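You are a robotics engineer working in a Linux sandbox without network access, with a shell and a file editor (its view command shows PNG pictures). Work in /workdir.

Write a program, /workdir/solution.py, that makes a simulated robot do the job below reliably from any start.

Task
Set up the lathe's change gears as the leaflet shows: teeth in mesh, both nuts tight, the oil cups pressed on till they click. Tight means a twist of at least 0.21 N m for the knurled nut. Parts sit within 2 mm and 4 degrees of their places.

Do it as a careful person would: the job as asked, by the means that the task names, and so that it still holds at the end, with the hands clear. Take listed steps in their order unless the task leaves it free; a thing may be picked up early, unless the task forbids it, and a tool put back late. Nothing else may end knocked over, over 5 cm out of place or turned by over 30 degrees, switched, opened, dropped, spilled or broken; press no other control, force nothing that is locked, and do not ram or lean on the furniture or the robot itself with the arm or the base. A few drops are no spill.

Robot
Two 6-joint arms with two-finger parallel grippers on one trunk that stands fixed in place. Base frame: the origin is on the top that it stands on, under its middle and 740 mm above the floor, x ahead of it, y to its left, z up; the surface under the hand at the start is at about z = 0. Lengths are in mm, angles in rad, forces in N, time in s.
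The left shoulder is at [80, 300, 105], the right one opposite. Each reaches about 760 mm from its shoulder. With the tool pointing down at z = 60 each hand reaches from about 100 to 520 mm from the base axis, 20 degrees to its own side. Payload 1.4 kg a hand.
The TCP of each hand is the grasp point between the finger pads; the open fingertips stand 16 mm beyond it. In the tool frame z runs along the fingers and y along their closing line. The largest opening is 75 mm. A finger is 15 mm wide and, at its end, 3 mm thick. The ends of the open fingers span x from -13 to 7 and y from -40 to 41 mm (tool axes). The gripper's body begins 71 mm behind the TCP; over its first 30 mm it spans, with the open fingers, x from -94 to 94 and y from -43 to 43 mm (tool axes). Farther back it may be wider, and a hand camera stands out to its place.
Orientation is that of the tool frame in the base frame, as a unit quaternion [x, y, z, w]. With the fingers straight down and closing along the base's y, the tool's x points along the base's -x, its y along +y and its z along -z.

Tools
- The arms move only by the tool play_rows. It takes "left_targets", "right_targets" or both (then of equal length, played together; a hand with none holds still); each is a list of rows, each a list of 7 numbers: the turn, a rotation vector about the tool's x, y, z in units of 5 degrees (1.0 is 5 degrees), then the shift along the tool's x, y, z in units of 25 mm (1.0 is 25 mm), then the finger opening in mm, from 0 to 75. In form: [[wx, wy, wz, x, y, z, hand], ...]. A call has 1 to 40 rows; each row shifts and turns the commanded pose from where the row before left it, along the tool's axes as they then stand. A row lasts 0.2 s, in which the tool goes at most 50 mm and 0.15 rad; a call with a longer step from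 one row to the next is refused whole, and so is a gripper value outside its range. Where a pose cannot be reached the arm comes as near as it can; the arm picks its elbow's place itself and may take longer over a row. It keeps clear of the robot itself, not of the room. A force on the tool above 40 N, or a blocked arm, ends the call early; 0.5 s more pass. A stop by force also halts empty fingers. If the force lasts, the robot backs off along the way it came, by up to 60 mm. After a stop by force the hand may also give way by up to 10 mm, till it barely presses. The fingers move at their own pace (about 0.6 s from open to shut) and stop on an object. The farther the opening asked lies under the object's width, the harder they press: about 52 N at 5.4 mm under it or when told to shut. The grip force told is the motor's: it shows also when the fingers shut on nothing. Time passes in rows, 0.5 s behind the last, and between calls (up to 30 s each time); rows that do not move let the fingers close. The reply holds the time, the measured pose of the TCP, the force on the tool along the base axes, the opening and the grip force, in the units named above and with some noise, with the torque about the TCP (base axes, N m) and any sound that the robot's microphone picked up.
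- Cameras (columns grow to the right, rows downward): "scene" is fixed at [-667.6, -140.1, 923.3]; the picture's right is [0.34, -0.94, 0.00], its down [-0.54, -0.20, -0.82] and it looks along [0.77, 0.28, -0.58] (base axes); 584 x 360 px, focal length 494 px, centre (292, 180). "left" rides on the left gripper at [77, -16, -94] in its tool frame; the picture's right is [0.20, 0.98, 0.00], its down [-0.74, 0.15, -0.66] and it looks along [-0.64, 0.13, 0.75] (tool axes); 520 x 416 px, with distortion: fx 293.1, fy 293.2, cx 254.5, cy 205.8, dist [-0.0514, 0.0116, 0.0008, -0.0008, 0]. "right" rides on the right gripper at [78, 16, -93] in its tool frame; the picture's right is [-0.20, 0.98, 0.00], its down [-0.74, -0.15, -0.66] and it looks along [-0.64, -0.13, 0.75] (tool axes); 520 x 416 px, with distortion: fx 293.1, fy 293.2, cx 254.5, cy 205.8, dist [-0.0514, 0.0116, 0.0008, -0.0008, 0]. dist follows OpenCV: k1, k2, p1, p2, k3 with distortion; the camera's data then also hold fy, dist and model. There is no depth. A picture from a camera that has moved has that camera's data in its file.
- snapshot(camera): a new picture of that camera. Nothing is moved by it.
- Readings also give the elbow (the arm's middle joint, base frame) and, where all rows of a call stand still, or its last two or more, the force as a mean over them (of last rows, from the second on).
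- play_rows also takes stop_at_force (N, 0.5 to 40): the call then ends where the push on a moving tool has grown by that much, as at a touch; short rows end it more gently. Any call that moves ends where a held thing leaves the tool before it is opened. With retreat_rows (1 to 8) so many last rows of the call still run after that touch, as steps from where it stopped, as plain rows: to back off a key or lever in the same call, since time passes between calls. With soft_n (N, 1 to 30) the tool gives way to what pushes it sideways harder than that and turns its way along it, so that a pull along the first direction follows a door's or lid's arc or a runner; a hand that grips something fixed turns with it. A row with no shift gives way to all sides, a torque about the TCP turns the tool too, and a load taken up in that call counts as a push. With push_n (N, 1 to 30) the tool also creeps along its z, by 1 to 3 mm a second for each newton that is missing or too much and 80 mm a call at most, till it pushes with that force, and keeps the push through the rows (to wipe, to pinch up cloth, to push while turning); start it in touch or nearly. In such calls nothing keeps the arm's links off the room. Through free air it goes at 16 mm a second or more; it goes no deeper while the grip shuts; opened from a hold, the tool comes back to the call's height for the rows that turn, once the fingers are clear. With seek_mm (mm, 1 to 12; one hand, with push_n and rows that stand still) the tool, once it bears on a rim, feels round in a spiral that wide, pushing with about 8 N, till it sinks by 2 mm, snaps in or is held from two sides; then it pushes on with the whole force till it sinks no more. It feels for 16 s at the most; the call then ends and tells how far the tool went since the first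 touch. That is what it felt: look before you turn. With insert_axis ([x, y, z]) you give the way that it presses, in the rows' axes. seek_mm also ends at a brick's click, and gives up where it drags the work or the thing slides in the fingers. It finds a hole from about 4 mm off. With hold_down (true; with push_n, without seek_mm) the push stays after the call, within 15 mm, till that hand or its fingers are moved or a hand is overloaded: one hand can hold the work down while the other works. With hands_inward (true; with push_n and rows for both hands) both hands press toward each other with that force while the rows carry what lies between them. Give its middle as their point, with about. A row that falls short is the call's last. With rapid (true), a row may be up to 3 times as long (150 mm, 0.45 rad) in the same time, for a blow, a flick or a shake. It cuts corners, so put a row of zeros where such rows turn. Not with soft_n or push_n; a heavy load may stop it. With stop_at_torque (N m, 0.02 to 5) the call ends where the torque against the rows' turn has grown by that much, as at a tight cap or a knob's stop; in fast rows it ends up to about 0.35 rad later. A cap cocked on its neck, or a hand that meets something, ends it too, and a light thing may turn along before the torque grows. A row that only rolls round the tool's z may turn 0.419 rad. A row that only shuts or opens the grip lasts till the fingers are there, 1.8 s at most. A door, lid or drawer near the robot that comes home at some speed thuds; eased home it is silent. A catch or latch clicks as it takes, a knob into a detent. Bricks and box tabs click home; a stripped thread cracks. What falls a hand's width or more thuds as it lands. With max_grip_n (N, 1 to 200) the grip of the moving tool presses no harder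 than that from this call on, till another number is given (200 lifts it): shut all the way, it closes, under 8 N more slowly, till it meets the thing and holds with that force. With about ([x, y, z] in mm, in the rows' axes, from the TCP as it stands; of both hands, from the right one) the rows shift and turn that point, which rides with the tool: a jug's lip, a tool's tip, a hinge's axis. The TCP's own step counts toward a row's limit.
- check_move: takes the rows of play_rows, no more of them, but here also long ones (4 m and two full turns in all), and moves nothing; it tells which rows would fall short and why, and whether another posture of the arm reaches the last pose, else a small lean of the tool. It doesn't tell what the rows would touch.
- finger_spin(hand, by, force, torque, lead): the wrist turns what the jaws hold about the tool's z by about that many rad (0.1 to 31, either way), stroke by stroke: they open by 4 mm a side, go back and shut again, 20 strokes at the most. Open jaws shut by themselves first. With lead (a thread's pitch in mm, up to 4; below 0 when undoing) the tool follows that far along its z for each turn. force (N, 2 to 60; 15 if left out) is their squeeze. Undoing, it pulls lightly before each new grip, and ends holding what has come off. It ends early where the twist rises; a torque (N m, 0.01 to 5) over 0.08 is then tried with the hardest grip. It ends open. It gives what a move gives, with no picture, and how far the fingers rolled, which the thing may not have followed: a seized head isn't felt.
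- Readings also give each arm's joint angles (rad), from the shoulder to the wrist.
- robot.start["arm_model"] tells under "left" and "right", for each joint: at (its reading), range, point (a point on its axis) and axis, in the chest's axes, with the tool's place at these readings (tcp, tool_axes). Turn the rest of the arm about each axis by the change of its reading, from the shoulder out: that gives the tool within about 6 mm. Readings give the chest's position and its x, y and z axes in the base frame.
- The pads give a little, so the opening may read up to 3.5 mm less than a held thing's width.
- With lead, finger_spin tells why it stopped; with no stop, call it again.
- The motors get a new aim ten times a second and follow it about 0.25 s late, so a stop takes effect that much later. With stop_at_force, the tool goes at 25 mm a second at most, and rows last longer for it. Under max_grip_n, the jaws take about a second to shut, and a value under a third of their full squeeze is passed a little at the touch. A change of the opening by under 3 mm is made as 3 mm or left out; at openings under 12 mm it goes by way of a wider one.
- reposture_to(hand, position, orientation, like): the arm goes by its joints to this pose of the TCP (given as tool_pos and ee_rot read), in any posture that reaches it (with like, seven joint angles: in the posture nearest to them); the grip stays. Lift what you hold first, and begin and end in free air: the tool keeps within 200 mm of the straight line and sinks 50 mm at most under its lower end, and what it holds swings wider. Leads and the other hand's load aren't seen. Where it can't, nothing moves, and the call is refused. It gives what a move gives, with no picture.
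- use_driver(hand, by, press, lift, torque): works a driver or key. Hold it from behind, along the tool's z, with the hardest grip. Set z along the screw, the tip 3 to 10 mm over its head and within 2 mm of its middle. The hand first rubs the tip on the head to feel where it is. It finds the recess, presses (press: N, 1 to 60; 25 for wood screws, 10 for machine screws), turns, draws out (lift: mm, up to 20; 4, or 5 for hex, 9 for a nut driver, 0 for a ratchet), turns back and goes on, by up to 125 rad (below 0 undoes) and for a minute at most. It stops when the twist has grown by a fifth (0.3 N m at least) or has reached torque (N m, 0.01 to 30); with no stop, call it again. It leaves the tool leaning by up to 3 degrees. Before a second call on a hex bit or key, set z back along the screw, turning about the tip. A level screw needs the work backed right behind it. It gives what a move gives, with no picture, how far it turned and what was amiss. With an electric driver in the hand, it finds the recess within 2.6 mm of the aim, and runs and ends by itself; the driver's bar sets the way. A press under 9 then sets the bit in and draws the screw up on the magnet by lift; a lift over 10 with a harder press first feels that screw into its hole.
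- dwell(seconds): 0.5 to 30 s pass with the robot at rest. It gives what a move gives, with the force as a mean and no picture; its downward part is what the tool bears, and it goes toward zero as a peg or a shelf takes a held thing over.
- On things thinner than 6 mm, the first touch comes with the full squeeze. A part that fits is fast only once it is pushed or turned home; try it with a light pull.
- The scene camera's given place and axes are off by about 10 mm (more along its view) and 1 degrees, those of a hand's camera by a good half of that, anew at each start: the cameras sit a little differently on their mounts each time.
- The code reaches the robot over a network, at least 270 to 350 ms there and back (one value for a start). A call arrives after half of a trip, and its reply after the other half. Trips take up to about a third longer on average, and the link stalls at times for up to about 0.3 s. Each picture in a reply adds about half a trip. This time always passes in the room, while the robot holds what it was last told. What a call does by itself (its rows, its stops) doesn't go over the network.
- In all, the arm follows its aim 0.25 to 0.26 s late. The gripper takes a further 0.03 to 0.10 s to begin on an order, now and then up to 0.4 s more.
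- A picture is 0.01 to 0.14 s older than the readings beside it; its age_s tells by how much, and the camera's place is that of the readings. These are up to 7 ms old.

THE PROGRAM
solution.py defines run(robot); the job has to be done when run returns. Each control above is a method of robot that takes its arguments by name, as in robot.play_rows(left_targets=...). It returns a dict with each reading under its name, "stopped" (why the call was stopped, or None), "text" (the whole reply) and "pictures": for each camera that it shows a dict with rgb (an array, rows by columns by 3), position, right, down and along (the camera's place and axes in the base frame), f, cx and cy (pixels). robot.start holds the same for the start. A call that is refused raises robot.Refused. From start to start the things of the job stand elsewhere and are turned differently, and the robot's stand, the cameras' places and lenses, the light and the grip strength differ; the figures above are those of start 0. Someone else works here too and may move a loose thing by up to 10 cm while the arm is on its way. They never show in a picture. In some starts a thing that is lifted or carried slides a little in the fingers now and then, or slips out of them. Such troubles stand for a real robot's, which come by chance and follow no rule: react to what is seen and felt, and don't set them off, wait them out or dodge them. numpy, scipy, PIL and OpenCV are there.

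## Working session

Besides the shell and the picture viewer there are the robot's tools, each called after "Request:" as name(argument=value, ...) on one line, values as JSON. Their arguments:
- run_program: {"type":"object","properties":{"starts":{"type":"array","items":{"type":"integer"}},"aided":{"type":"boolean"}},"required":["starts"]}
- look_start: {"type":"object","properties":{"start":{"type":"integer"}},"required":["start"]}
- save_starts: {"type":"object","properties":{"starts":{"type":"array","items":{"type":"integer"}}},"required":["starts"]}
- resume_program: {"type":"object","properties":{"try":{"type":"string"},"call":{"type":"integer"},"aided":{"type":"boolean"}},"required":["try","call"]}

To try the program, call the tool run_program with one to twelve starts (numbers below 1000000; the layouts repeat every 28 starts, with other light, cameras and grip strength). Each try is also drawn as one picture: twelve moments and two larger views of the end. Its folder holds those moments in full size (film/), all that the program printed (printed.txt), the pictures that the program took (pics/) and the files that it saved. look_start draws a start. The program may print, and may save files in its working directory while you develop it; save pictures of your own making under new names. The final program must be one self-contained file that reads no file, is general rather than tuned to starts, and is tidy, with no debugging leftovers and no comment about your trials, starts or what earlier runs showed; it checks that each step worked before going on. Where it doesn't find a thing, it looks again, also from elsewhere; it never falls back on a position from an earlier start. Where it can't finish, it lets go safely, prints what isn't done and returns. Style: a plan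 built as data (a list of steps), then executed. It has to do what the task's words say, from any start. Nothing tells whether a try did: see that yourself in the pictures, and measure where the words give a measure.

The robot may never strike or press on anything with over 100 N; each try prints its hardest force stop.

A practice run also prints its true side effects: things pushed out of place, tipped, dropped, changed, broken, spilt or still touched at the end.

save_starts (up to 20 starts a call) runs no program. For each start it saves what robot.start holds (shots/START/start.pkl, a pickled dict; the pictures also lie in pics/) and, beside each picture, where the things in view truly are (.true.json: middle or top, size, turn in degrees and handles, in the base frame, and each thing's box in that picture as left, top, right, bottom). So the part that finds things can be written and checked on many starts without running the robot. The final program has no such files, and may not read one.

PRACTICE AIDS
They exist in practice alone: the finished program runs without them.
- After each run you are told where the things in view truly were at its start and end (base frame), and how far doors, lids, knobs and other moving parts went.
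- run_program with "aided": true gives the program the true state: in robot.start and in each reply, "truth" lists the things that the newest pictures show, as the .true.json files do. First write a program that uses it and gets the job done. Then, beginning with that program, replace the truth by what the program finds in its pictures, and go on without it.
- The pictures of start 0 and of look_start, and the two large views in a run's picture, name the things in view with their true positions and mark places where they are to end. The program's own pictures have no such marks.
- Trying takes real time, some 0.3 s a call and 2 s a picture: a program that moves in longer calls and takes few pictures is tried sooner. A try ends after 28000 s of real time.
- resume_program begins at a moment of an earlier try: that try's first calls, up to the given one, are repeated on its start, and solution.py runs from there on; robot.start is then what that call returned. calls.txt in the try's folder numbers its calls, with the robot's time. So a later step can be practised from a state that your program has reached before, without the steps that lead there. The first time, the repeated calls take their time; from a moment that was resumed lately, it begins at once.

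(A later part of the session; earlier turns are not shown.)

View /workdir/view/r.png

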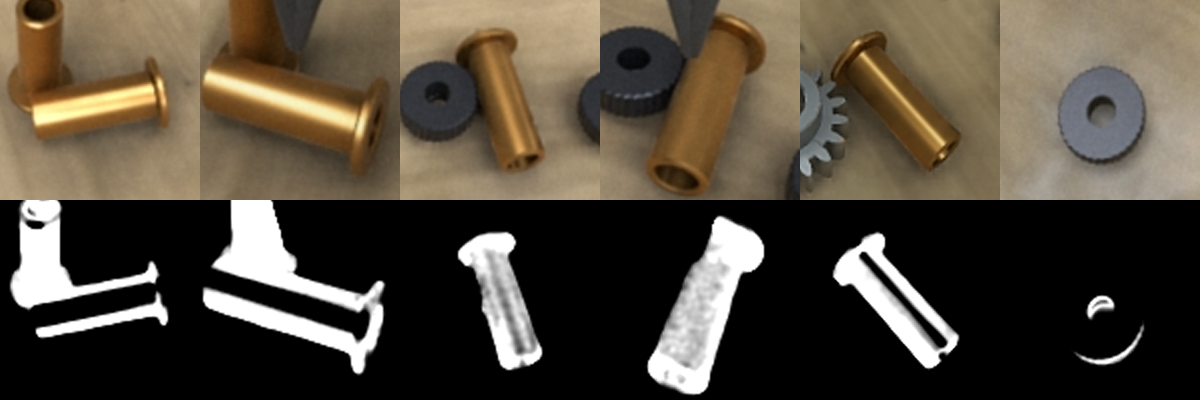

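```bash
cd /workdir; wc -l src/*; ls; ls dev exp runs
```

```text
   161 src/01_math.py
   191 src/02_kit.py
   330 src/03_picture.py
    68 src/04_room.py
    46 src/05_belief.py
   238 src/06_arm.py
   275 src/07_bench.py
   118 src/08_route.py
   125 src/09_survey.py
   184 src/10_fetch.py
   303 src/11_fitting.py
    43 src/12_plan.py
  2082 total
allt.pkl
bak
build.py
dev
exp
lg.sh
lib.py
log.txt
pics
runs
sheet.py
shots
solution.py
src
start0
summ.py
summ2.py
view
dev:
cfg.py
common.py
drop.py
probe.py
t1.py
t2.py
t3.py
t4.py
tw.py

exp:
G.pkl
R.pkl
base.py
calib1.py
det.pkl
ed.py
entry.py
fing.pkl
fing.py
geo.py
geo2.py
held.pkl
kin1.py
lag.pkl
lag1.py
lag2.py
mk_held.py
nut.py
plot.py
rec.py
replay.py
sat.py
scenecams.pkl
servo_test.py
t_a.py
t_det0.py
t_det1.py
t_det2.py
t_det3.py
t_det4.py
t_det5.py
t_det6.py
t_ekf.py
t_foot.py
t_foot2.py
t_foot3.py
t_geo.py
t_held.py
t_held2.py
t_keep.py
t_leaf.py
t_lie.py
t_mount.py
t_plan.py
t_stiff.py
t_stiff2.py
t_vote.py
tr.py
v_held.py
vis0.py
where.py

runs:
002_start1
004_start0
005_start0
005_start3
006_start0
006_start13
006_start3
007_start3
008_start3
009_start0
010_start1
011_start1
012_start1
013_start1
014_start1
015_start1
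016_start1
017_start1
018_start1
019_start1
020_start1
021_start1
022_start1
023_start1
024_start1
025_start1
026_start1
027_start3
028_start3
029_start3
030_start1
031_start1
032_start1
033_start1
034_start1
035_start1
036_start1
037_start1
038_start1
039_start1
040_start1
041_start16
041_start22
042_start101
042_start104
042_start133
042_start166
042_start39
042_start4
042_start40
042_start69
042_start71
042_start9
043_start1
044_start1
044_start2
044_start3
044_start5
045_start1
045_start5
045_start6
045_start7
045_start8
046_start1
046_start10
046_start11
046_start12
046_start14
046_start15
046_start18
046_start19
```

```bash
cd /workdir; cat src/01_math.py src/02_kit.py src/03_picture.py
```

```text
import contextlib
import functools
import itertools
import re
from dataclasses import dataclass

import cv2
import numpy as np
from scipy.spatial.transform import Rotation

UP = np.array([0.0, 0.0, 1.0])


# ---------------------------------------------------------------- poses

def turn(vector):
    """The rotation matrix of a rotation vector."""
    return cv2.Rodrigues(np.asarray(vector, float))[0]


def turn_of(matrix):
    """The rotation vector of a rotation matrix."""
    return Rotation.from_matrix(matrix).as_rotvec()


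def pose(position=(0, 0, 0), rotation=None):
    """A 4 x 4 pose."""
    result = np.eye(4)
    result[:3, 3] = position
    if rotation is not None:
        result[:3, :3] = rotation
    return result


def upright(x, y, z=0.0, yaw=0.0):
    return pose((x, y, z), turn(UP * yaw))


def inverse(frame):
    return pose(-frame[:3, :3].T @ frame[:3, 3], frame[:3, :3].T)


def apply(frame, points):
    return np.asarray(points, float) @ frame[:3, :3].T + frame[:3, 3]


def twisted(frame, twist):
    """The pose after a turn and a shift (six numbers) in its own axes."""
    return frame @ pose(twist[3:], turn(twist[:3]))


def twist_between(first, second):
    step = inverse(first) @ second
    return np.r_[turn_of(step[:3, :3]), step[:3, 3]]


def shifted(frame, shift):
    return pose(shift) @ frame


def skew(vector):
    return np.cross(np.eye(3), vector)


def adjoint(frame):
    """Takes a twist in the frame's own axes to the axes that the frame is given in."""
    rotation = frame[:3, :3]
    return np.block([[rotation, np.zeros((3, 3))], [skew(frame[:3, 3]) @ rotation, rotation]])


def unit(vectors):
    return vectors / np.maximum(np.linalg.norm(vectors, axis=-1, keepdims=True), 1e-9)


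def wrap(angle, period=2 * np.pi):
    return (angle + period / 2) % period - period / 2


def direction(heading):
    return np.array([np.cos(heading), np.sin(heading), 0.0])


def yaw_of(frame):
    return np.arctan2(frame[1, 0], frame[0, 0])


def lean_of(frame):
    """The angle between the frame's z and the vertical, in degrees."""
    return np.degrees(np.arccos(np.clip(frame[2, 2], -1, 1)))


def hand_axes(heading, tilt):
    """Tool axes with a level closing line, the fingers leaning by tilt toward heading (rad)."""
    return turn(UP * heading) @ turn([0, -tilt, 0]) @ np.diag([-1.0, 1.0, -1.0])


def heading_of(tool):
    return np.arctan2(-tool[0, 1], tool[1, 1])


# ---------------------------------------------------------------- kinematics

class Chain:
    """The six moving joints of one arm, from the robot's own arm model."""

    MOVING = [0, 1, 3, 4, 5, 6]
    SQUARE = np.array([0, 0, np.pi / 2, np.pi / 2, np.pi / 2, 0])

    def __init__(self, model, chest):
        self.home = np.array(model["at"])[self.MOVING]
        self.limits = np.array(model["range"])[self.MOVING]
        self.points = np.array(model["point"])[self.MOVING] + chest
        self.axes = unit(np.array(model["axis"])[self.MOVING])
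        self.tool = pose(np.array(model["tcp"]) + chest,
                         Rotation.from_matrix(np.array(model["tool_axes"]).T).as_matrix())
        tool, points, axes = self.links(self.SQUARE)
        self.base = points[0]
        self.signs = np.sign([axes[0, 2], axes[4, 0], axes[5, 2]])
        wrist = np.array([points[5, 0], self.base[1], points[4, 2]])
        self.wrist_in_tool = apply(inverse(tool), wrist)
        self.square_axes = tool[:3, :3]
        self.shoulder, self.upper, self.fore, self.neck = (
            complex(v[0], v[2]) for v in
            (points[1] - self.base, points[2] - points[1], points[3] - points[2], wrist - points[3]))

    def links(self, q):
        """The tool's pose, and a point and the direction of each joint's axis."""
        frame, points, axes = np.eye(4), [], []
        for point, axis, angle in zip(self.points, self.axes, q - self.home):
            points.append(apply(frame, point))
            axes.append(frame[:3, :3] @ axis)
            rotation = turn(axis * angle)
            frame = frame @ pose(point - rotation @ point, rotation)
        return frame @ self.tool, np.array(points), np.array(axes)

    def forward(self, q):
        return self.links(q)[0]

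    def joints(self, tool):
        """The joint angles of a tool pose, limits aside; None if the arm is too short."""
        wrist = apply(tool, self.wrist_in_tool) - self.base
        swing = np.arctan2(wrist[1], wrist[0])
        r = turn(-UP * swing) @ tool[:3, :3] @ self.square_axes.T
        pitch = np.arctan2(r[0, 2], r[2, 2])
        side, roll = -np.arcsin(np.clip(r[1, 2], -1, 1)), np.arctan2(r[1, 0], r[1, 1])
        reach = complex(np.hypot(*wrist[:2]), wrist[2]) - self.neck * np.exp(-1j * pitch) - self.shoulder
        a, b = abs(self.upper), abs(self.fore)
        bend = (abs(reach) ** 2 - a * a - b * b) / (2 * a * b)
        if abs(bend) > 1:
            return None
        elbow = np.arccos(bend) + np.angle(self.fore / self.upper)
        lift = np.angle((self.upper + self.fore * np.exp(-1j * elbow)) / reach)
        return self.SQUARE + [self.signs[0] * swing, lift, elbow, pitch - lift - elbow,
                              self.signs[1] * side, self.signs[2] * roll]

    def margin(self, q):
        """How far the joints are from their limits and the elbow from straight (rad)."""
        if q is None:
            return -1.0
        straight = self.SQUARE[2] + np.angle(self.fore / self.upper)
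        return min((q - self.limits[:, 0]).min(), (self.limits[:, 1] - q).min(), (q[2] - straight) / 3)


# ---------------------------------------------------------------- the things

@dataclass(frozen=True)
class Kind:
    """The shape of one sort of thing, standing on z = 0 (mm)."""
    name: str
    colour: str
    rounds: tuple = ()      # upright cylinders: x, radius, bottom, top, bore radius
    slab: tuple = ()        # bottom, top, then for each end: x, half width, corner radius
    teeth: int = 0          # cut into the first of the rounds
    grip: tuple = ()        # width between the pads, lowest height for the fingertips
    mass: float = 0.02      # kg

    @property
    def height(self):
        return max([top for _, _, _, top, _ in self.rounds] + list(self.slab[1:2]))

    @property
    def radius(self):
        return float(np.hypot(*self.slab[3][:2])) if self.slab else self.rounds[0][1]

    @property
    def girth(self):
        """The radius of the largest circle inside its outline."""
        return self.slab[3][1] if self.slab else self.radius

    @property
    def middle(self):
        return UP * (self.slab[1] if self.slab else self.height / 2)


MODULE = 2.5
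STUDS = {"A": -70.6, "B": -7.6, "C": 55.4}      # along the plate
TIPS = {"A": 105.7, "B": 91.5, "C": 105.7}


def gear(name, colour, teeth, mass):
    rounds = (0, (teeth + 2) * MODULE / 2 - 0.2, 1, 12.5, 0), (0, 14.9, 12.5, 23.7, 9)
    return Kind(name, colour, rounds, teeth=teeth, grip=(30, 14.5), mass=mass)


def stud(name, neck):
    x, top = STUDS[name], TIPS[name]
    return (x, 15.5, 16.5, 18.7, 0), (x, 5.9, 18.7, 71, 0), (x, 4.9, 71, neck, 0), (x, 3.45, neck, top, 0)


PLATE = Kind("gear plate", "teal", stud("A", 89.6) + stud("B", 81.4) + stud("C", 89.6),
             slab=(1.7, 16.5, (-112.6, 50.5, 20.3), (112.2, 56.8, 30.5)))
BUSHING = Kind("bushing", "bronze", ((0, 13.8, 1, 3.4, 0), (0, 8.8, 3.4, 50.8, 6.1)), grip=(17.6, 26), mass=0.06)
STEEL = gear("steel gear", "steel", 18, 0.18)
IRON = gear("iron gear", "black", 32, 0.5)
BRASS = gear("brass gear", "brass", 16, 0.16)
FIBER = gear("fiber gear", "fiber", 34, 0.11)
SPACER = Kind("spacer", "blue", ((0, 13.8, 1, 23.7, 9),), grip=(27.5, 14))
BAR = Kind("tie bar", "red", tuple((x, 5, 8, 8, 5) for x in (-63, 0, 63)),
           slab=(0.8, 8, (-80, 12, 0.1), (80, 12, 0.1)), grip=(24, 1), mass=0.2)
WASHER = Kind("washer", "steel", ((0, 12.9, 1, 3.9, 5.2),), grip=(25.6, -2))
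NUT = Kind("knurled nut", "black", ((0, 15.7, 1, 14.1, 5.1),), grip=(31.2, 3), mass=0.06)
CUP = Kind("oil cup", "brass", ((0, 6.8, 1, 17.7, 0),), grip=(14, 7))
ROLLING = BUSHING, SPACER, CUP      # these may come to lie on their side
LEAFLET = Kind("leaflet", "white", slab=(-40, 0, (-213, 150, 0.1), (213, 150, 0.1)))
LEAFLET_LEAN = pose((0, 75, 130), turn([np.radians(60), 0, 0]))     # the sheet, from the middle of its foot
MAST = Kind("the robot's mast", "", ((0, 53, 0, 46, 0), (0, 46, 46, 65, 0), (0, 38, 65, 100, 0), (0, 27, 100, 800, 0)))
RACK_TOP = 15.0
RACK = Kind("rack", "", slab=(0, 6, (-160, 23, 0.1), (160, 23, 0.1)))
RIB = Kind("rib of the rack", "", slab=(0, RACK_TOP, (-6, 23, 0.1), (6, 23, 0.1)))


def ring(x, radius, z, angles):
    """Points of a level circle, with its direction at each."""
    cos, sin = np.cos(angles), np.sin(angles)
    return np.c_[x + radius * cos, radius * sin, z + 0 * cos], np.c_[-sin, cos, 0 * cos]


def stroke(start, end, count):
    """Points of a straight edge, with its direction at each."""
    start, end = np.asarray(start, float), np.asarray(end, float)
    along = (np.arange(count)[:, None] + 0.5) / count
    return start + (end - start) * along, np.tile(unit(end - start), (count, 1))


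def slab_corners(slab, z):
    corners, (back, front) = [], slab[2:]
    for quarter, ((x, width, radius), side) in enumerate(((front, 1), (back, 1), (back, -1), (front, -1))):
        angles = (quarter + np.linspace(0.05, 0.95, 7 if radius > 1 else 1)) * np.pi / 2
        corners.append(ring(x - np.sign(x) * radius, radius, z, angles)[0] + [0, side * (width - radius), 0])
    return np.vstack(corners)


def tooth_edges(kind):
    """The flanks and tips of the teeth round the upper face; a tooth points along x."""
    _, tip, _, face, _ = kind.rounds[0]
    middles = np.arange(kind.teeth) * 2 * np.pi / kind.teeth
    edges = [ring(0, tip, face, middles)]
    for side in (1, -1):
        points, across = ring(0, tip - MODULE, face, middles + side * 0.47 * np.pi / kind.teeth)
        edges.append((points, unit(points * [1, 1, 0]) * 0.94 - side * across * 0.34))
    return edges


def outline(kind, eye, teeth):
    """Points and directions of the edges that may show from an eye given in the thing's own frame."""
    edges = tooth_edges(kind) if teeth and kind.teeth else []
    for x, radius, bottom, top, bore in kind.rounds[bool(kind.teeth):]:
        facing = np.arctan2(eye[1], eye[0] - x)
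        angles = facing + np.linspace(0, 2 * np.pi, 24 if radius > 6 or bore else 10, endpoint=False)
        end = top if eye[2] > (top + bottom) / 2 else bottom
        edges.append(ring(x, radius, end, angles))
        if 0 < bore < radius:
            edges.append(ring(x, bore, end, angles))
        if top - bottom > 3:
            edges.append(ring(x, radius, top + bottom - end, angles))
        if top - bottom > 5:
            half = np.arccos(min(0.99, radius / np.hypot(eye[0] - x, eye[1])))
            for foot in ring(x, radius, 0, facing + np.array([half, -half]))[0]:
                edges.append(stroke(foot + UP * bottom, foot + UP * top, int(min(3 + (top - bottom) / 4, 10))))
    for z in kind.slab[:2]:
        corners = slab_corners(kind.slab, z)
        for start, end in zip(corners, np.roll(corners, -1, axis=0)):
            length = np.linalg.norm(end - start)
            if length > 1:
                edges.append(stroke(start, end, int(np.clip(length / 5, 1, 26))))
    return np.vstack([e[0] for e in edges]), np.vstack([e[1] for e in edges])


def solids(kind):
    """Clouds of points whose hulls make up the thing."""
    angles = np.linspace(0, 2 * np.pi, 16, endpoint=False)
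    clouds = [np.vstack([slab_corners(kind.slab, z) for z in kind.slab[:2]])] if kind.slab else []
    for number, (x, radius, bottom, top, _) in enumerate(() if kind.slab else kind.rounds):
        radius -= 1.5 * bool(kind.teeth and not number)
        clouds.append(np.vstack([ring(x, radius, z, angles)[0] for z in (bottom, top)]))
    return clouds


def stands(frame):
    return frame[2, 2] > 0.7


def lies(frame):
    return abs(frame[2, 2]) <= 0.7


def pointing(frame):
    """The direction in which the top of a lying part points."""
    return np.arctan2(frame[1, 2], frame[0, 2])


def underside(kind, frame):
    """The height of a part's lowest point."""
    return apply(frame, np.vstack(solids(kind)))[:, 2].min() - max(frame[2, 2], 0)


def laid(kind, middle, heading, level=0.0):
    """A round part lying on a level, with its middle over a point and its top toward a heading."""
    droop = (kind.rounds[0][1] - kind.rounds[-1][1]) / kind.height
    frame = pose(middle, turn(UP * heading) @ turn([0, np.pi / 2 + droop, 0])) @ pose(-kind.middle)
    return shifted(frame, UP * (level - underside(kind, frame)))


def end_for_end(kind, frame):
    return frame @ pose(2 * kind.middle, turn([np.pi, 0, 0]))


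def crossing(starts, ways, low, high):
    """The stretch of each ray (0 at its start, 1 at its end) that lies between two levels."""
    ways = np.where(np.abs(ways) < 1e-6, 1e-6, ways)
    first, second = (low - starts) / ways, (high - starts) / ways
    return np.maximum(np.minimum(first, second), 0), np.minimum(np.maximum(first, second), 1)


def hides(kind, frame, points, eye, slack):
    """Which points the thing hides from the eye, when grown by slack."""
    starts, eye = apply(inverse(frame), points), apply(inverse(frame), eye)
    ways, hidden = eye - starts, np.zeros(len(points), bool)
    for number, (x, radius, bottom, top, _) in enumerate(kind.rounds):
        radius -= 2.25 * MODULE * bool(kind.teeth and not number and slack < 0)
        enter, leave = crossing(starts[:, 2], ways[:, 2], bottom - min(slack, 0), top + slack)
        flat, level = starts[:, :2] - [x, 0], ways[:, :2]
        nearest = np.clip(-(flat * level).sum(1) / ((level ** 2).sum(1) + 1e-9), enter, leave)
        hidden |= (leave > enter) & (top > bottom) & (
            np.linalg.norm(flat + nearest[:, None] * level, axis=1) < radius + slack)
    if kind.slab:
        enter, leave = crossing(starts[:, 2], ways[:, 2], kind.slab[0] - min(slack, 0), kind.slab[1] + slack)
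        corners = slab_corners(kind.slab, 0)
        outward = unit(np.cross(np.roll(corners, -1, axis=0) - corners, UP))
        enters, leaves = crossing(starts @ outward.T, ways @ outward.T, -1e4, (corners * outward).sum(1) + slack)
        hidden |= np.minimum(leave, leaves.min(1)) > np.maximum(enter, enters.max(1))
    return hidden


# ---------------------------------------------------------------- pictures

# Ranges of log(red / green), log(blue / green) and log brightness, each less that of the wooden top.
COLOURS = {
    "teal": ((-2, -0.27), (0.08, 0.4), (-1.6, 0.5)),
    "blue": ((-2, -0.19), (0.29, 2), (-2.2, 0.5)),
    "red": ((0.4, 3), (0.03, 0.6), (-2, 0.5)),
    "fiber": ((0.11, 0.42), (-0.2, 0.13), (-2.2, 0.3)),
    "bronze": ((0.17, 0.8), (-3, -0.25), (-2.2, 1)),
    "brass": ((-0.08, 0.26), (-3, -0.25), (-2, 1)),
    "steel": ((-0.24, -0.04), (0.11, 0.38), (-0.95, 1.5)),
    "black": ((-0.24, -0.02), (0.1, 0.44), (-4, -0.6)),
< truncated lines 367-410 >
...y * scale + 2 * p2 * x * y + p1 * (square + 2 * y * y)] * self.focal + self.centre

    def on_level(self, pixels, z):
        """Where the rays of these pixels meet a level plane; far off if they do not."""
        flat = (np.atleast_2d(pixels) - self.centre) / self.focal
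        flat = cv2.undistortPoints(flat[None].astype(np.float64), np.eye(3), self.dist).reshape(-1, 2)
        rays = np.c_[flat, np.ones(len(flat))] @ self.camera[:3, :3].T
        return self.eye + rays * ((z - self.eye[2]) / np.minimum(rays[:, 2], -1e-3))[:, None]

    def frames(self, points):
        pixels = self.project(points)
        inside = (pixels > 4) & (pixels < np.array(self.clear.shape[::-1]) - 5)
        return inside.all(1) & (self.depth(np.atleast_2d(points)) > 30)

    def shows(self, points):
        inside = self.frames(points)
        column, row = np.round(self.project(points)[inside]).astype(int).T
        inside[inside] = self.clear[row, column]
        return inside

    def cover(self, clouds, grow):
        """Masks the hulls of clouds of points."""
        mask = np.zeros(self.clear.shape, np.uint8)
        for cloud in clouds:
            if (self.depth(cloud) > 10).all():
                cv2.fillConvexPoly(mask, cv2.convexHull(np.round(self.project(cloud)).astype(np.int32)), 1)
        self.clear &= cv2.dilate(mask, np.ones((2 * grow + 1,) * 2, np.uint8)) == 0

    def cover_balls(self, balls):
        mask, depths = np.zeros(self.clear.shape, np.uint8), self.depth(balls[:, :3])
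        for pixel, depth, radius in zip(self.project(balls[:, :3]), depths, balls[:, 3]):
            if depth > 1.5 * radius:
                cv2.circle(mask, np.round(pixel).astype(int).tolist(), int(self.focal[0] * radius / depth), 1, -1)
        self.clear &= mask == 0

    def wood_tint(self):
        """The middle tint of what looks like the wooden top; None if little does."""
        tint = self.tints[::4, ::4][self.clear[::4, ::4]]
        wooden = (tint[:, 0] > 0.02) & (tint[:, 0] < 0.3) & (tint[:, 1] < -0.1) & (tint[:, 1] > -0.5)
        return np.median(tint[wooden], axis=0) if wooden.mean() > 0.15 else None

    def stain(self, colour):
        """How well each pixel agrees with a colour, from 0 to 1."""
        if colour not in self.stains:
            agreement = np.ones(self.clear.shape, np.float32)
            for values, (low, high), soft in zip(np.moveaxis(self.tints - self.wood, 2, 0),
                                                 COLOURS[colour], (0.08, 0.1, 0.3)):
                agreement *= np.clip(np.minimum(values - low, high - values) / soft + 0.5, 0, 1)
            self.stains[colour] = agreement
        return self.stains[colour]

    def sample(self, colour, points):
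        """How well the picture agrees with a colour at points; 0 where it does not show them."""
        shown, values = self.shows(points), np.zeros(len(points), np.float32)
        column, row = np.round(self.project(points[shown])).astype(int).T
        values[shown] = self.stain(colour)[row, column]
        return values

    def brightness(self, points):
        column, row = np.round(self.project(points)).astype(int).T
        return self.tints[row, column, 2]

    def edges(self, pixels, normals, reach, brighter=False):
        """The offset along each normal of the most likely edge, and whether there is one."""
        span = np.ceil(reach.max()) + 1
        steps = np.arange(-span, span + 0.1, 0.5)
        places = (pixels[:, None] + steps[None, :, None] * normals[:, None]).astype(np.float32)
        values = cv2.remap(self.sharp if span < 8 else self.soft, places[..., 0], places[..., 1],
                           cv2.INTER_LINEAR, borderMode=cv2.BORDER_REPLICATE)
        change = values[:, 2:] - values[:, :-2]
        slope = np.maximum(change.sum(2), 0) / np.sqrt(3) if brighter else np.linalg.norm(change, axis=2)
        peak = (slope[:, 1:-1] >= slope[:, 2:]) & (slope[:, 1:-1] > slope[:, :-2])
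        merit = np.sqrt(slope[:, 1:-1]) * peak * np.exp(-(steps[2:-2] / reach[:, None]) ** 2)
        best, each = merit.argmax(1) + 1, np.arange(len(pixels))
        before, at, after = (slope[each, best + k] for k in (-1, 0, 1))
        offset = steps[best + 1] + np.clip(0.25 * (before - after) / np.minimum(before - 2 * at + after, -1e-6), -0.5, 0.5)
        return offset, (at > 6) & peak.any(1) & (np.abs(offset) < reach + 0.5)


def match(picture, kind, frame, reach):
    """Slides a thing's silhouette over the pixels of its colour: the best score, and the frame there."""
    clouds = [apply(frame, cloud) for cloud in solids(kind)]
    if min(picture.depth(cloud).min() for cloud in clouds) < 20:
        return 0.0, frame
    hulls = [picture.project(cloud) for cloud in clouds]
    low, high = np.vstack(hulls).min(0), np.vstack(hulls).max(0)
    scale = min(1.0, 48 / (high - low).max())
    rim = int(np.clip(0.14 * (high - low).min() * scale, 2, 5))
    corner = np.floor(low - (rim + 1) / scale)
    size = np.ceil((high - corner) * scale).astype(int) + rim + 2
    inside = np.zeros(size[::-1], np.uint8)
    for hull in hulls:
        cv2.fillConvexPoly(inside, cv2.convexHull(np.round((hull - corner) * scale * 8).astype(np.int32)), 1, shift=3)
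    around = cv2.dilate(inside, cv2.getStructuringElement(cv2.MORPH_ELLIPSE, (2 * rim + 1,) * 2)) - inside
    room = int(reach * scale * picture.focal[0] / picture.depth(frame[:3, 3])) + 2
    window = np.c_[np.eye(2) * scale, room - corner * scale]
    clear = cv2.warpAffine(picture.clear.astype(np.float32), window, tuple(size + 2 * room))
    stain = cv2.warpAffine(picture.stain(kind.colour), window, tuple(size + 2 * room)) * clear
    inner, outer = (cv2.matchTemplate(stain, part, cv2.TM_CCORR)
                    / np.maximum(cv2.matchTemplate(clear, part, cv2.TM_CCORR), share * part.sum())
                    for part, share in ((inside.astype(np.float32), 0.7), (around.astype(np.float32), 0.3)))
    _, score, _, best = cv2.minMaxLoc(inner - outer)
    middle = apply(frame, kind.middle)
    pixel = picture.project(middle) + (np.array(best) - room) / scale
    return score, shifted(frame, picture.on_level(pixel, middle[2])[0] - middle)


def blots(picture, kind, reach):
    """The places on the table, within reach of the camera, that have a blot of this kind's colour and size."""
    steps = np.arange(-reach, reach + 1, 3.0)
    places = grid(steps, steps, kind.height / 2) + picture.eye * [1, 1, 0]
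    plan = picture.sample(kind.colour, places).reshape(len(steps), -1)
    contrast = cv2.GaussianBlur(plan, (0, 0), kind.radius / 7) - cv2.GaussianBlur(plan, (0, 0), kind.radius / 2)
    peaks = (contrast > 0.18) & (contrast == cv2.dilate(contrast, np.ones((int(kind.radius / 3) * 2 + 3,) * 2)))
    return [upright(x, y) for x, y, _ in places[peaks.ravel()][np.argsort(-contrast[peaks])[:12]]]


def vote(pictures, colour, inside, outside, around, reaches):
    """Places a large thing so that its inside points have its colour and its outside points have not.

    It is sought within reaches (x, y, yaw) of a frame. Returns the best frame and its score.
    """
    points = np.vstack([inside, outside])
    gain = np.r_[np.full(len(inside), 1 / len(inside)), np.full(len(outside), -1 / len(outside))]
    chance = np.r_[np.full(len(inside), 0.3), np.zeros(len(outside))]
    random = np.random.default_rng(0)
    guesses = random.uniform(-1, 1, (4000, 3)) * reaches
    for step in (30, 20, 12, 8, 4, 2, 1):
        flat = (points[:, 0] + 1j * points[:, 1]) * np.exp(1j * guesses[:, 2:]) + guesses[:, :1] + 1j * guesses[:, 1:2]
        places = apply(around, np.c_[flat.real.ravel(), flat.imag.ravel(), np.tile(points[:, 2], len(guesses))])
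        scores = np.zeros(len(guesses))
        for picture in pictures:
            values, shown = (each.reshape(flat.shape) for each in (picture.sample(colour, places), picture.shows(places)))
            scores += ((values - chance) * shown) @ gain
        best = guesses[np.argsort(-scores)[:30]]
        guesses = np.vstack([best] + [best + random.normal(size=best.shape) * [step, step, step / 150] for _ in range(16)])
        guesses = np.clip(guesses, np.negative(reaches), reaches)
    return around @ upright(*best[0, :2], 0, best[0, 2]), scores.max()


def grid(xs, ys, z):
    return np.stack(np.meshgrid(xs, ys, [z], indexing="ij"), axis=-1).reshape(-1, 3).astype(float)


def vote_plate(pictures, around, reach):
    along = np.linspace(-95, 95, 7)
    outside = np.vstack([grid(along, (-72, 72), 8), grid((-130, 130), (-35, 0, 35), 8)])
    return vote(pictures, PLATE.colour, grid(along, (-40, -20, 20, 40), 16.5), outside, around, (reach, reach, 1.7))


def vote_bar(pictures, around, reach):
    along = np.linspace(-72, 72, 8)
    outside = np.vstack([grid(along, (-24, 24), 19), grid((-92, 92), (-6, 0, 6), 19)])
    return vote(pictures, BAR.colour, grid(along, (-7, 7), 22), outside, around, (reach, reach, 1.7))


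def vote_leaflet(pictures, around):
    along = np.linspace(-200, 200, 9)
    inside = apply(LEAFLET_LEAN, grid(along, (-140, -90, -30), 0))
    outside = np.vstack([apply(LEAFLET_LEAN, grid((-228, 228), np.linspace(-145, -80, 5), 0)), grid(along, (-15, -40), 0)])
    return vote(pictures, LEAFLET.colour, inside, outside, around, (200, 100, 0.5))


def nudged(frame, twist):
    """The frame after a turn about its origin and a shift, both in the base's axes."""
    return pose(frame[:3, 3] + twist[3:], turn(twist[:3]) @ frame[:3, :3])


def nudge_between(first, second):
    return np.r_[turn_of(second[:3, :3] @ first[:3, :3].T), second[:3, 3] - first[:3, 3]]


@dataclass
class Fit:
    """Where a picture shows a thing, how surely, and what share of its edges were found."""
    frame: np.ndarray
    information: np.ndarray
    pull: np.ndarray
    quality: float
    count: int


def fit_edges(picture, edges_of, frame, spread, reaches, brighter=False):
    """Moves a frame, within its spread, until its edges lie on those of the picture."""
    start, stiffness = frame, np.linalg.inv(spread)
    for reach in reaches:
        points, directions = edges_of(frame)
        if len(points) < 6:
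            return Fit(start, np.zeros((6, 6)), np.zeros(6), 0.0, 0)
        pixels = picture.project(points)
        along = unit(picture.project(points + 0.1 * directions) - pixels)
        normals = np.c_[along[:, 1], -along[:, 0]]
        slopes = np.column_stack([((picture.project(points + 0.1 * axis) - pixels) * normals).sum(1) * 10
                                  for axis in np.eye(3)])
        slopes = np.c_[np.cross(points - frame[:3, 3], slopes), slopes]
        offsets, found = picture.edges(pixels, normals, np.full(len(points), float(reach)), brighter)
        step, drift = np.zeros(6), nudge_between(start, frame)
        for width in (reach / 2, reach / 3, reach / 4):
            weights = found / (1 + ((offsets - slopes @ step) / width) ** 2) / (0.7 + reach / 5) ** 2
            information = slopes.T @ (weights[:, None] * slopes)
            step = np.linalg.solve(information + stiffness, slopes.T @ (weights * offsets) - stiffness @ drift)
        frame = nudged(frame, step)
    left = offsets - slopes @ step
    return Fit(frame, information, slopes.T @ (weights * left), np.mean(found & (np.abs(left) < 0.7)), len(points))


def fit_thing(picture, kind, frame, spread, reaches, others=(), teeth=False, shows=None):
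    """Fits a thing's outline, less what it, the hand and the others (kind, frame) hide."""
    def edges_of(frame):
        points, directions = outline(kind, apply(inverse(frame), picture.eye), teeth)
        points, directions = apply(frame, points), directions @ frame[:3, :3].T
        shown = (shows or picture.shows)(points) & ~hides(kind, frame, points, picture.eye, -0.1)
        for other, place in others:
            shown[shown] = ~hides(other, place, points[shown], picture.eye, 1.0)
        return points[shown], directions[shown]
    return fit_edges(picture, edges_of, frame, spread, reaches)


def fit_best(picture, kind, starts, spread, reaches, others=(), shows=None):
    """The best fit of a thing from several starting frames; a gear's teeth are fitted last."""
    def best(starts, spread, reaches, teeth):
        fits = [fit_thing(picture, kind, start, spread, reaches, others, teeth, shows) for start in starts]
        return max(fits, key=lambda fit: fit.quality * fit.count / (fit.count + 10))
    fit = best(starts, spread, reaches, False)
    if not kind.teeth:
        return fit
    spin = np.r_[fit.frame[:3, 2], 0, 0, 0] * 0.1
    phases = [fit.frame @ upright(0, 0, 0, phase * 2 * np.pi / kind.teeth) for phase in np.arange(-3, 3) / 6]
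    return best(phases, spread + np.outer(spin, spin), (5, 4, 3, 2, 2), True)


def spread_of(lean, yaw, level, height):
    return np.diag(np.array([lean, lean, yaw, level, level, height]) ** 2)


# ---------------------------------------------------------------- the hand in its own camera

FINGER = np.array([(8.2, 2.3, 15.8), (9.1, 6.7, -12.9), (10, 20.7, -48.8), (10, 24, -75), (-46, 0, -75),
                   (-46.3, 1.4, -35.6), (-5.9, -0.3, 14.1), (6.5, 0, 16.2)])
FINGER_EDGES = ((0, 1, 10), (1, 2, 12), (7, 0, 2), (5, 6, 16), (6, 7, 4))


def finger_corners(gap, side):
    return (FINGER + [0, gap / 2, 0]) * [1, side, 1]


def find_mount(picture, gap):
    """The camera's pose in the frame of the fingers, from a picture whose camera is given in that frame."""
    def edges_of(frame):
        edges = []
        for side, (first, last, count) in itertools.product((1, -1), FINGER_EDGES):
            start, end = finger_corners(gap, side)[[first, last][::side]]
            edges.append(stroke(0.88 * start + 0.12 * end, 0.12 * start + 0.88 * end, count))
        return apply(frame, np.vstack([e[0] for e in edges])), np.vstack([e[1] for e in edges]) @ frame[:3, :3].T
    lever = np.block([[np.eye(3), np.zeros((3, 3))], [skew(picture.eye), np.eye(3)]])
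    spread = lever @ spread_of(0.02, 0.02, 12, 12) @ lever.T
    starts = [np.zeros(3)] + [picture.camera[:3, axis] * 8 * way for axis in (0, 1) for way in (1, -1)]
    best = max((fit_edges(picture, edges_of, pose(start), spread, (30, 20, 12, 8, 5, 3, 2, 2), brighter=True)
                for start in starts), key=lambda fit: fit.quality)
    return inverse(best.frame) @ picture.camera, best.quality


def mask_hand(picture, tool, gap):
    corners = [apply(tool, finger_corners(gap, side)) for side in (1, -1)]
    picture.cover([finger[part] for finger in corners for part in ([0, 1, 5, 6, 7], [1, 2, 3, 4, 5])], grow=3)
    picture.clear[picture.clear.shape[0] * 5 // 6:] = False


def before_fingers(points, eye, gap):
    """Which points (tool frame) lie in front of the fingers or in sight between them."""
    share = np.maximum((11 - points[:, 0]) / (eye[0] - points[:, 0]), 0)
    passing = points[:, 1] + share * (eye[1] - points[:, 1])
    return (points[:, 0] > 11) | (np.maximum(np.abs(points[:, 1]), np.abs(passing)) < gap / 2 - 0.5)
```

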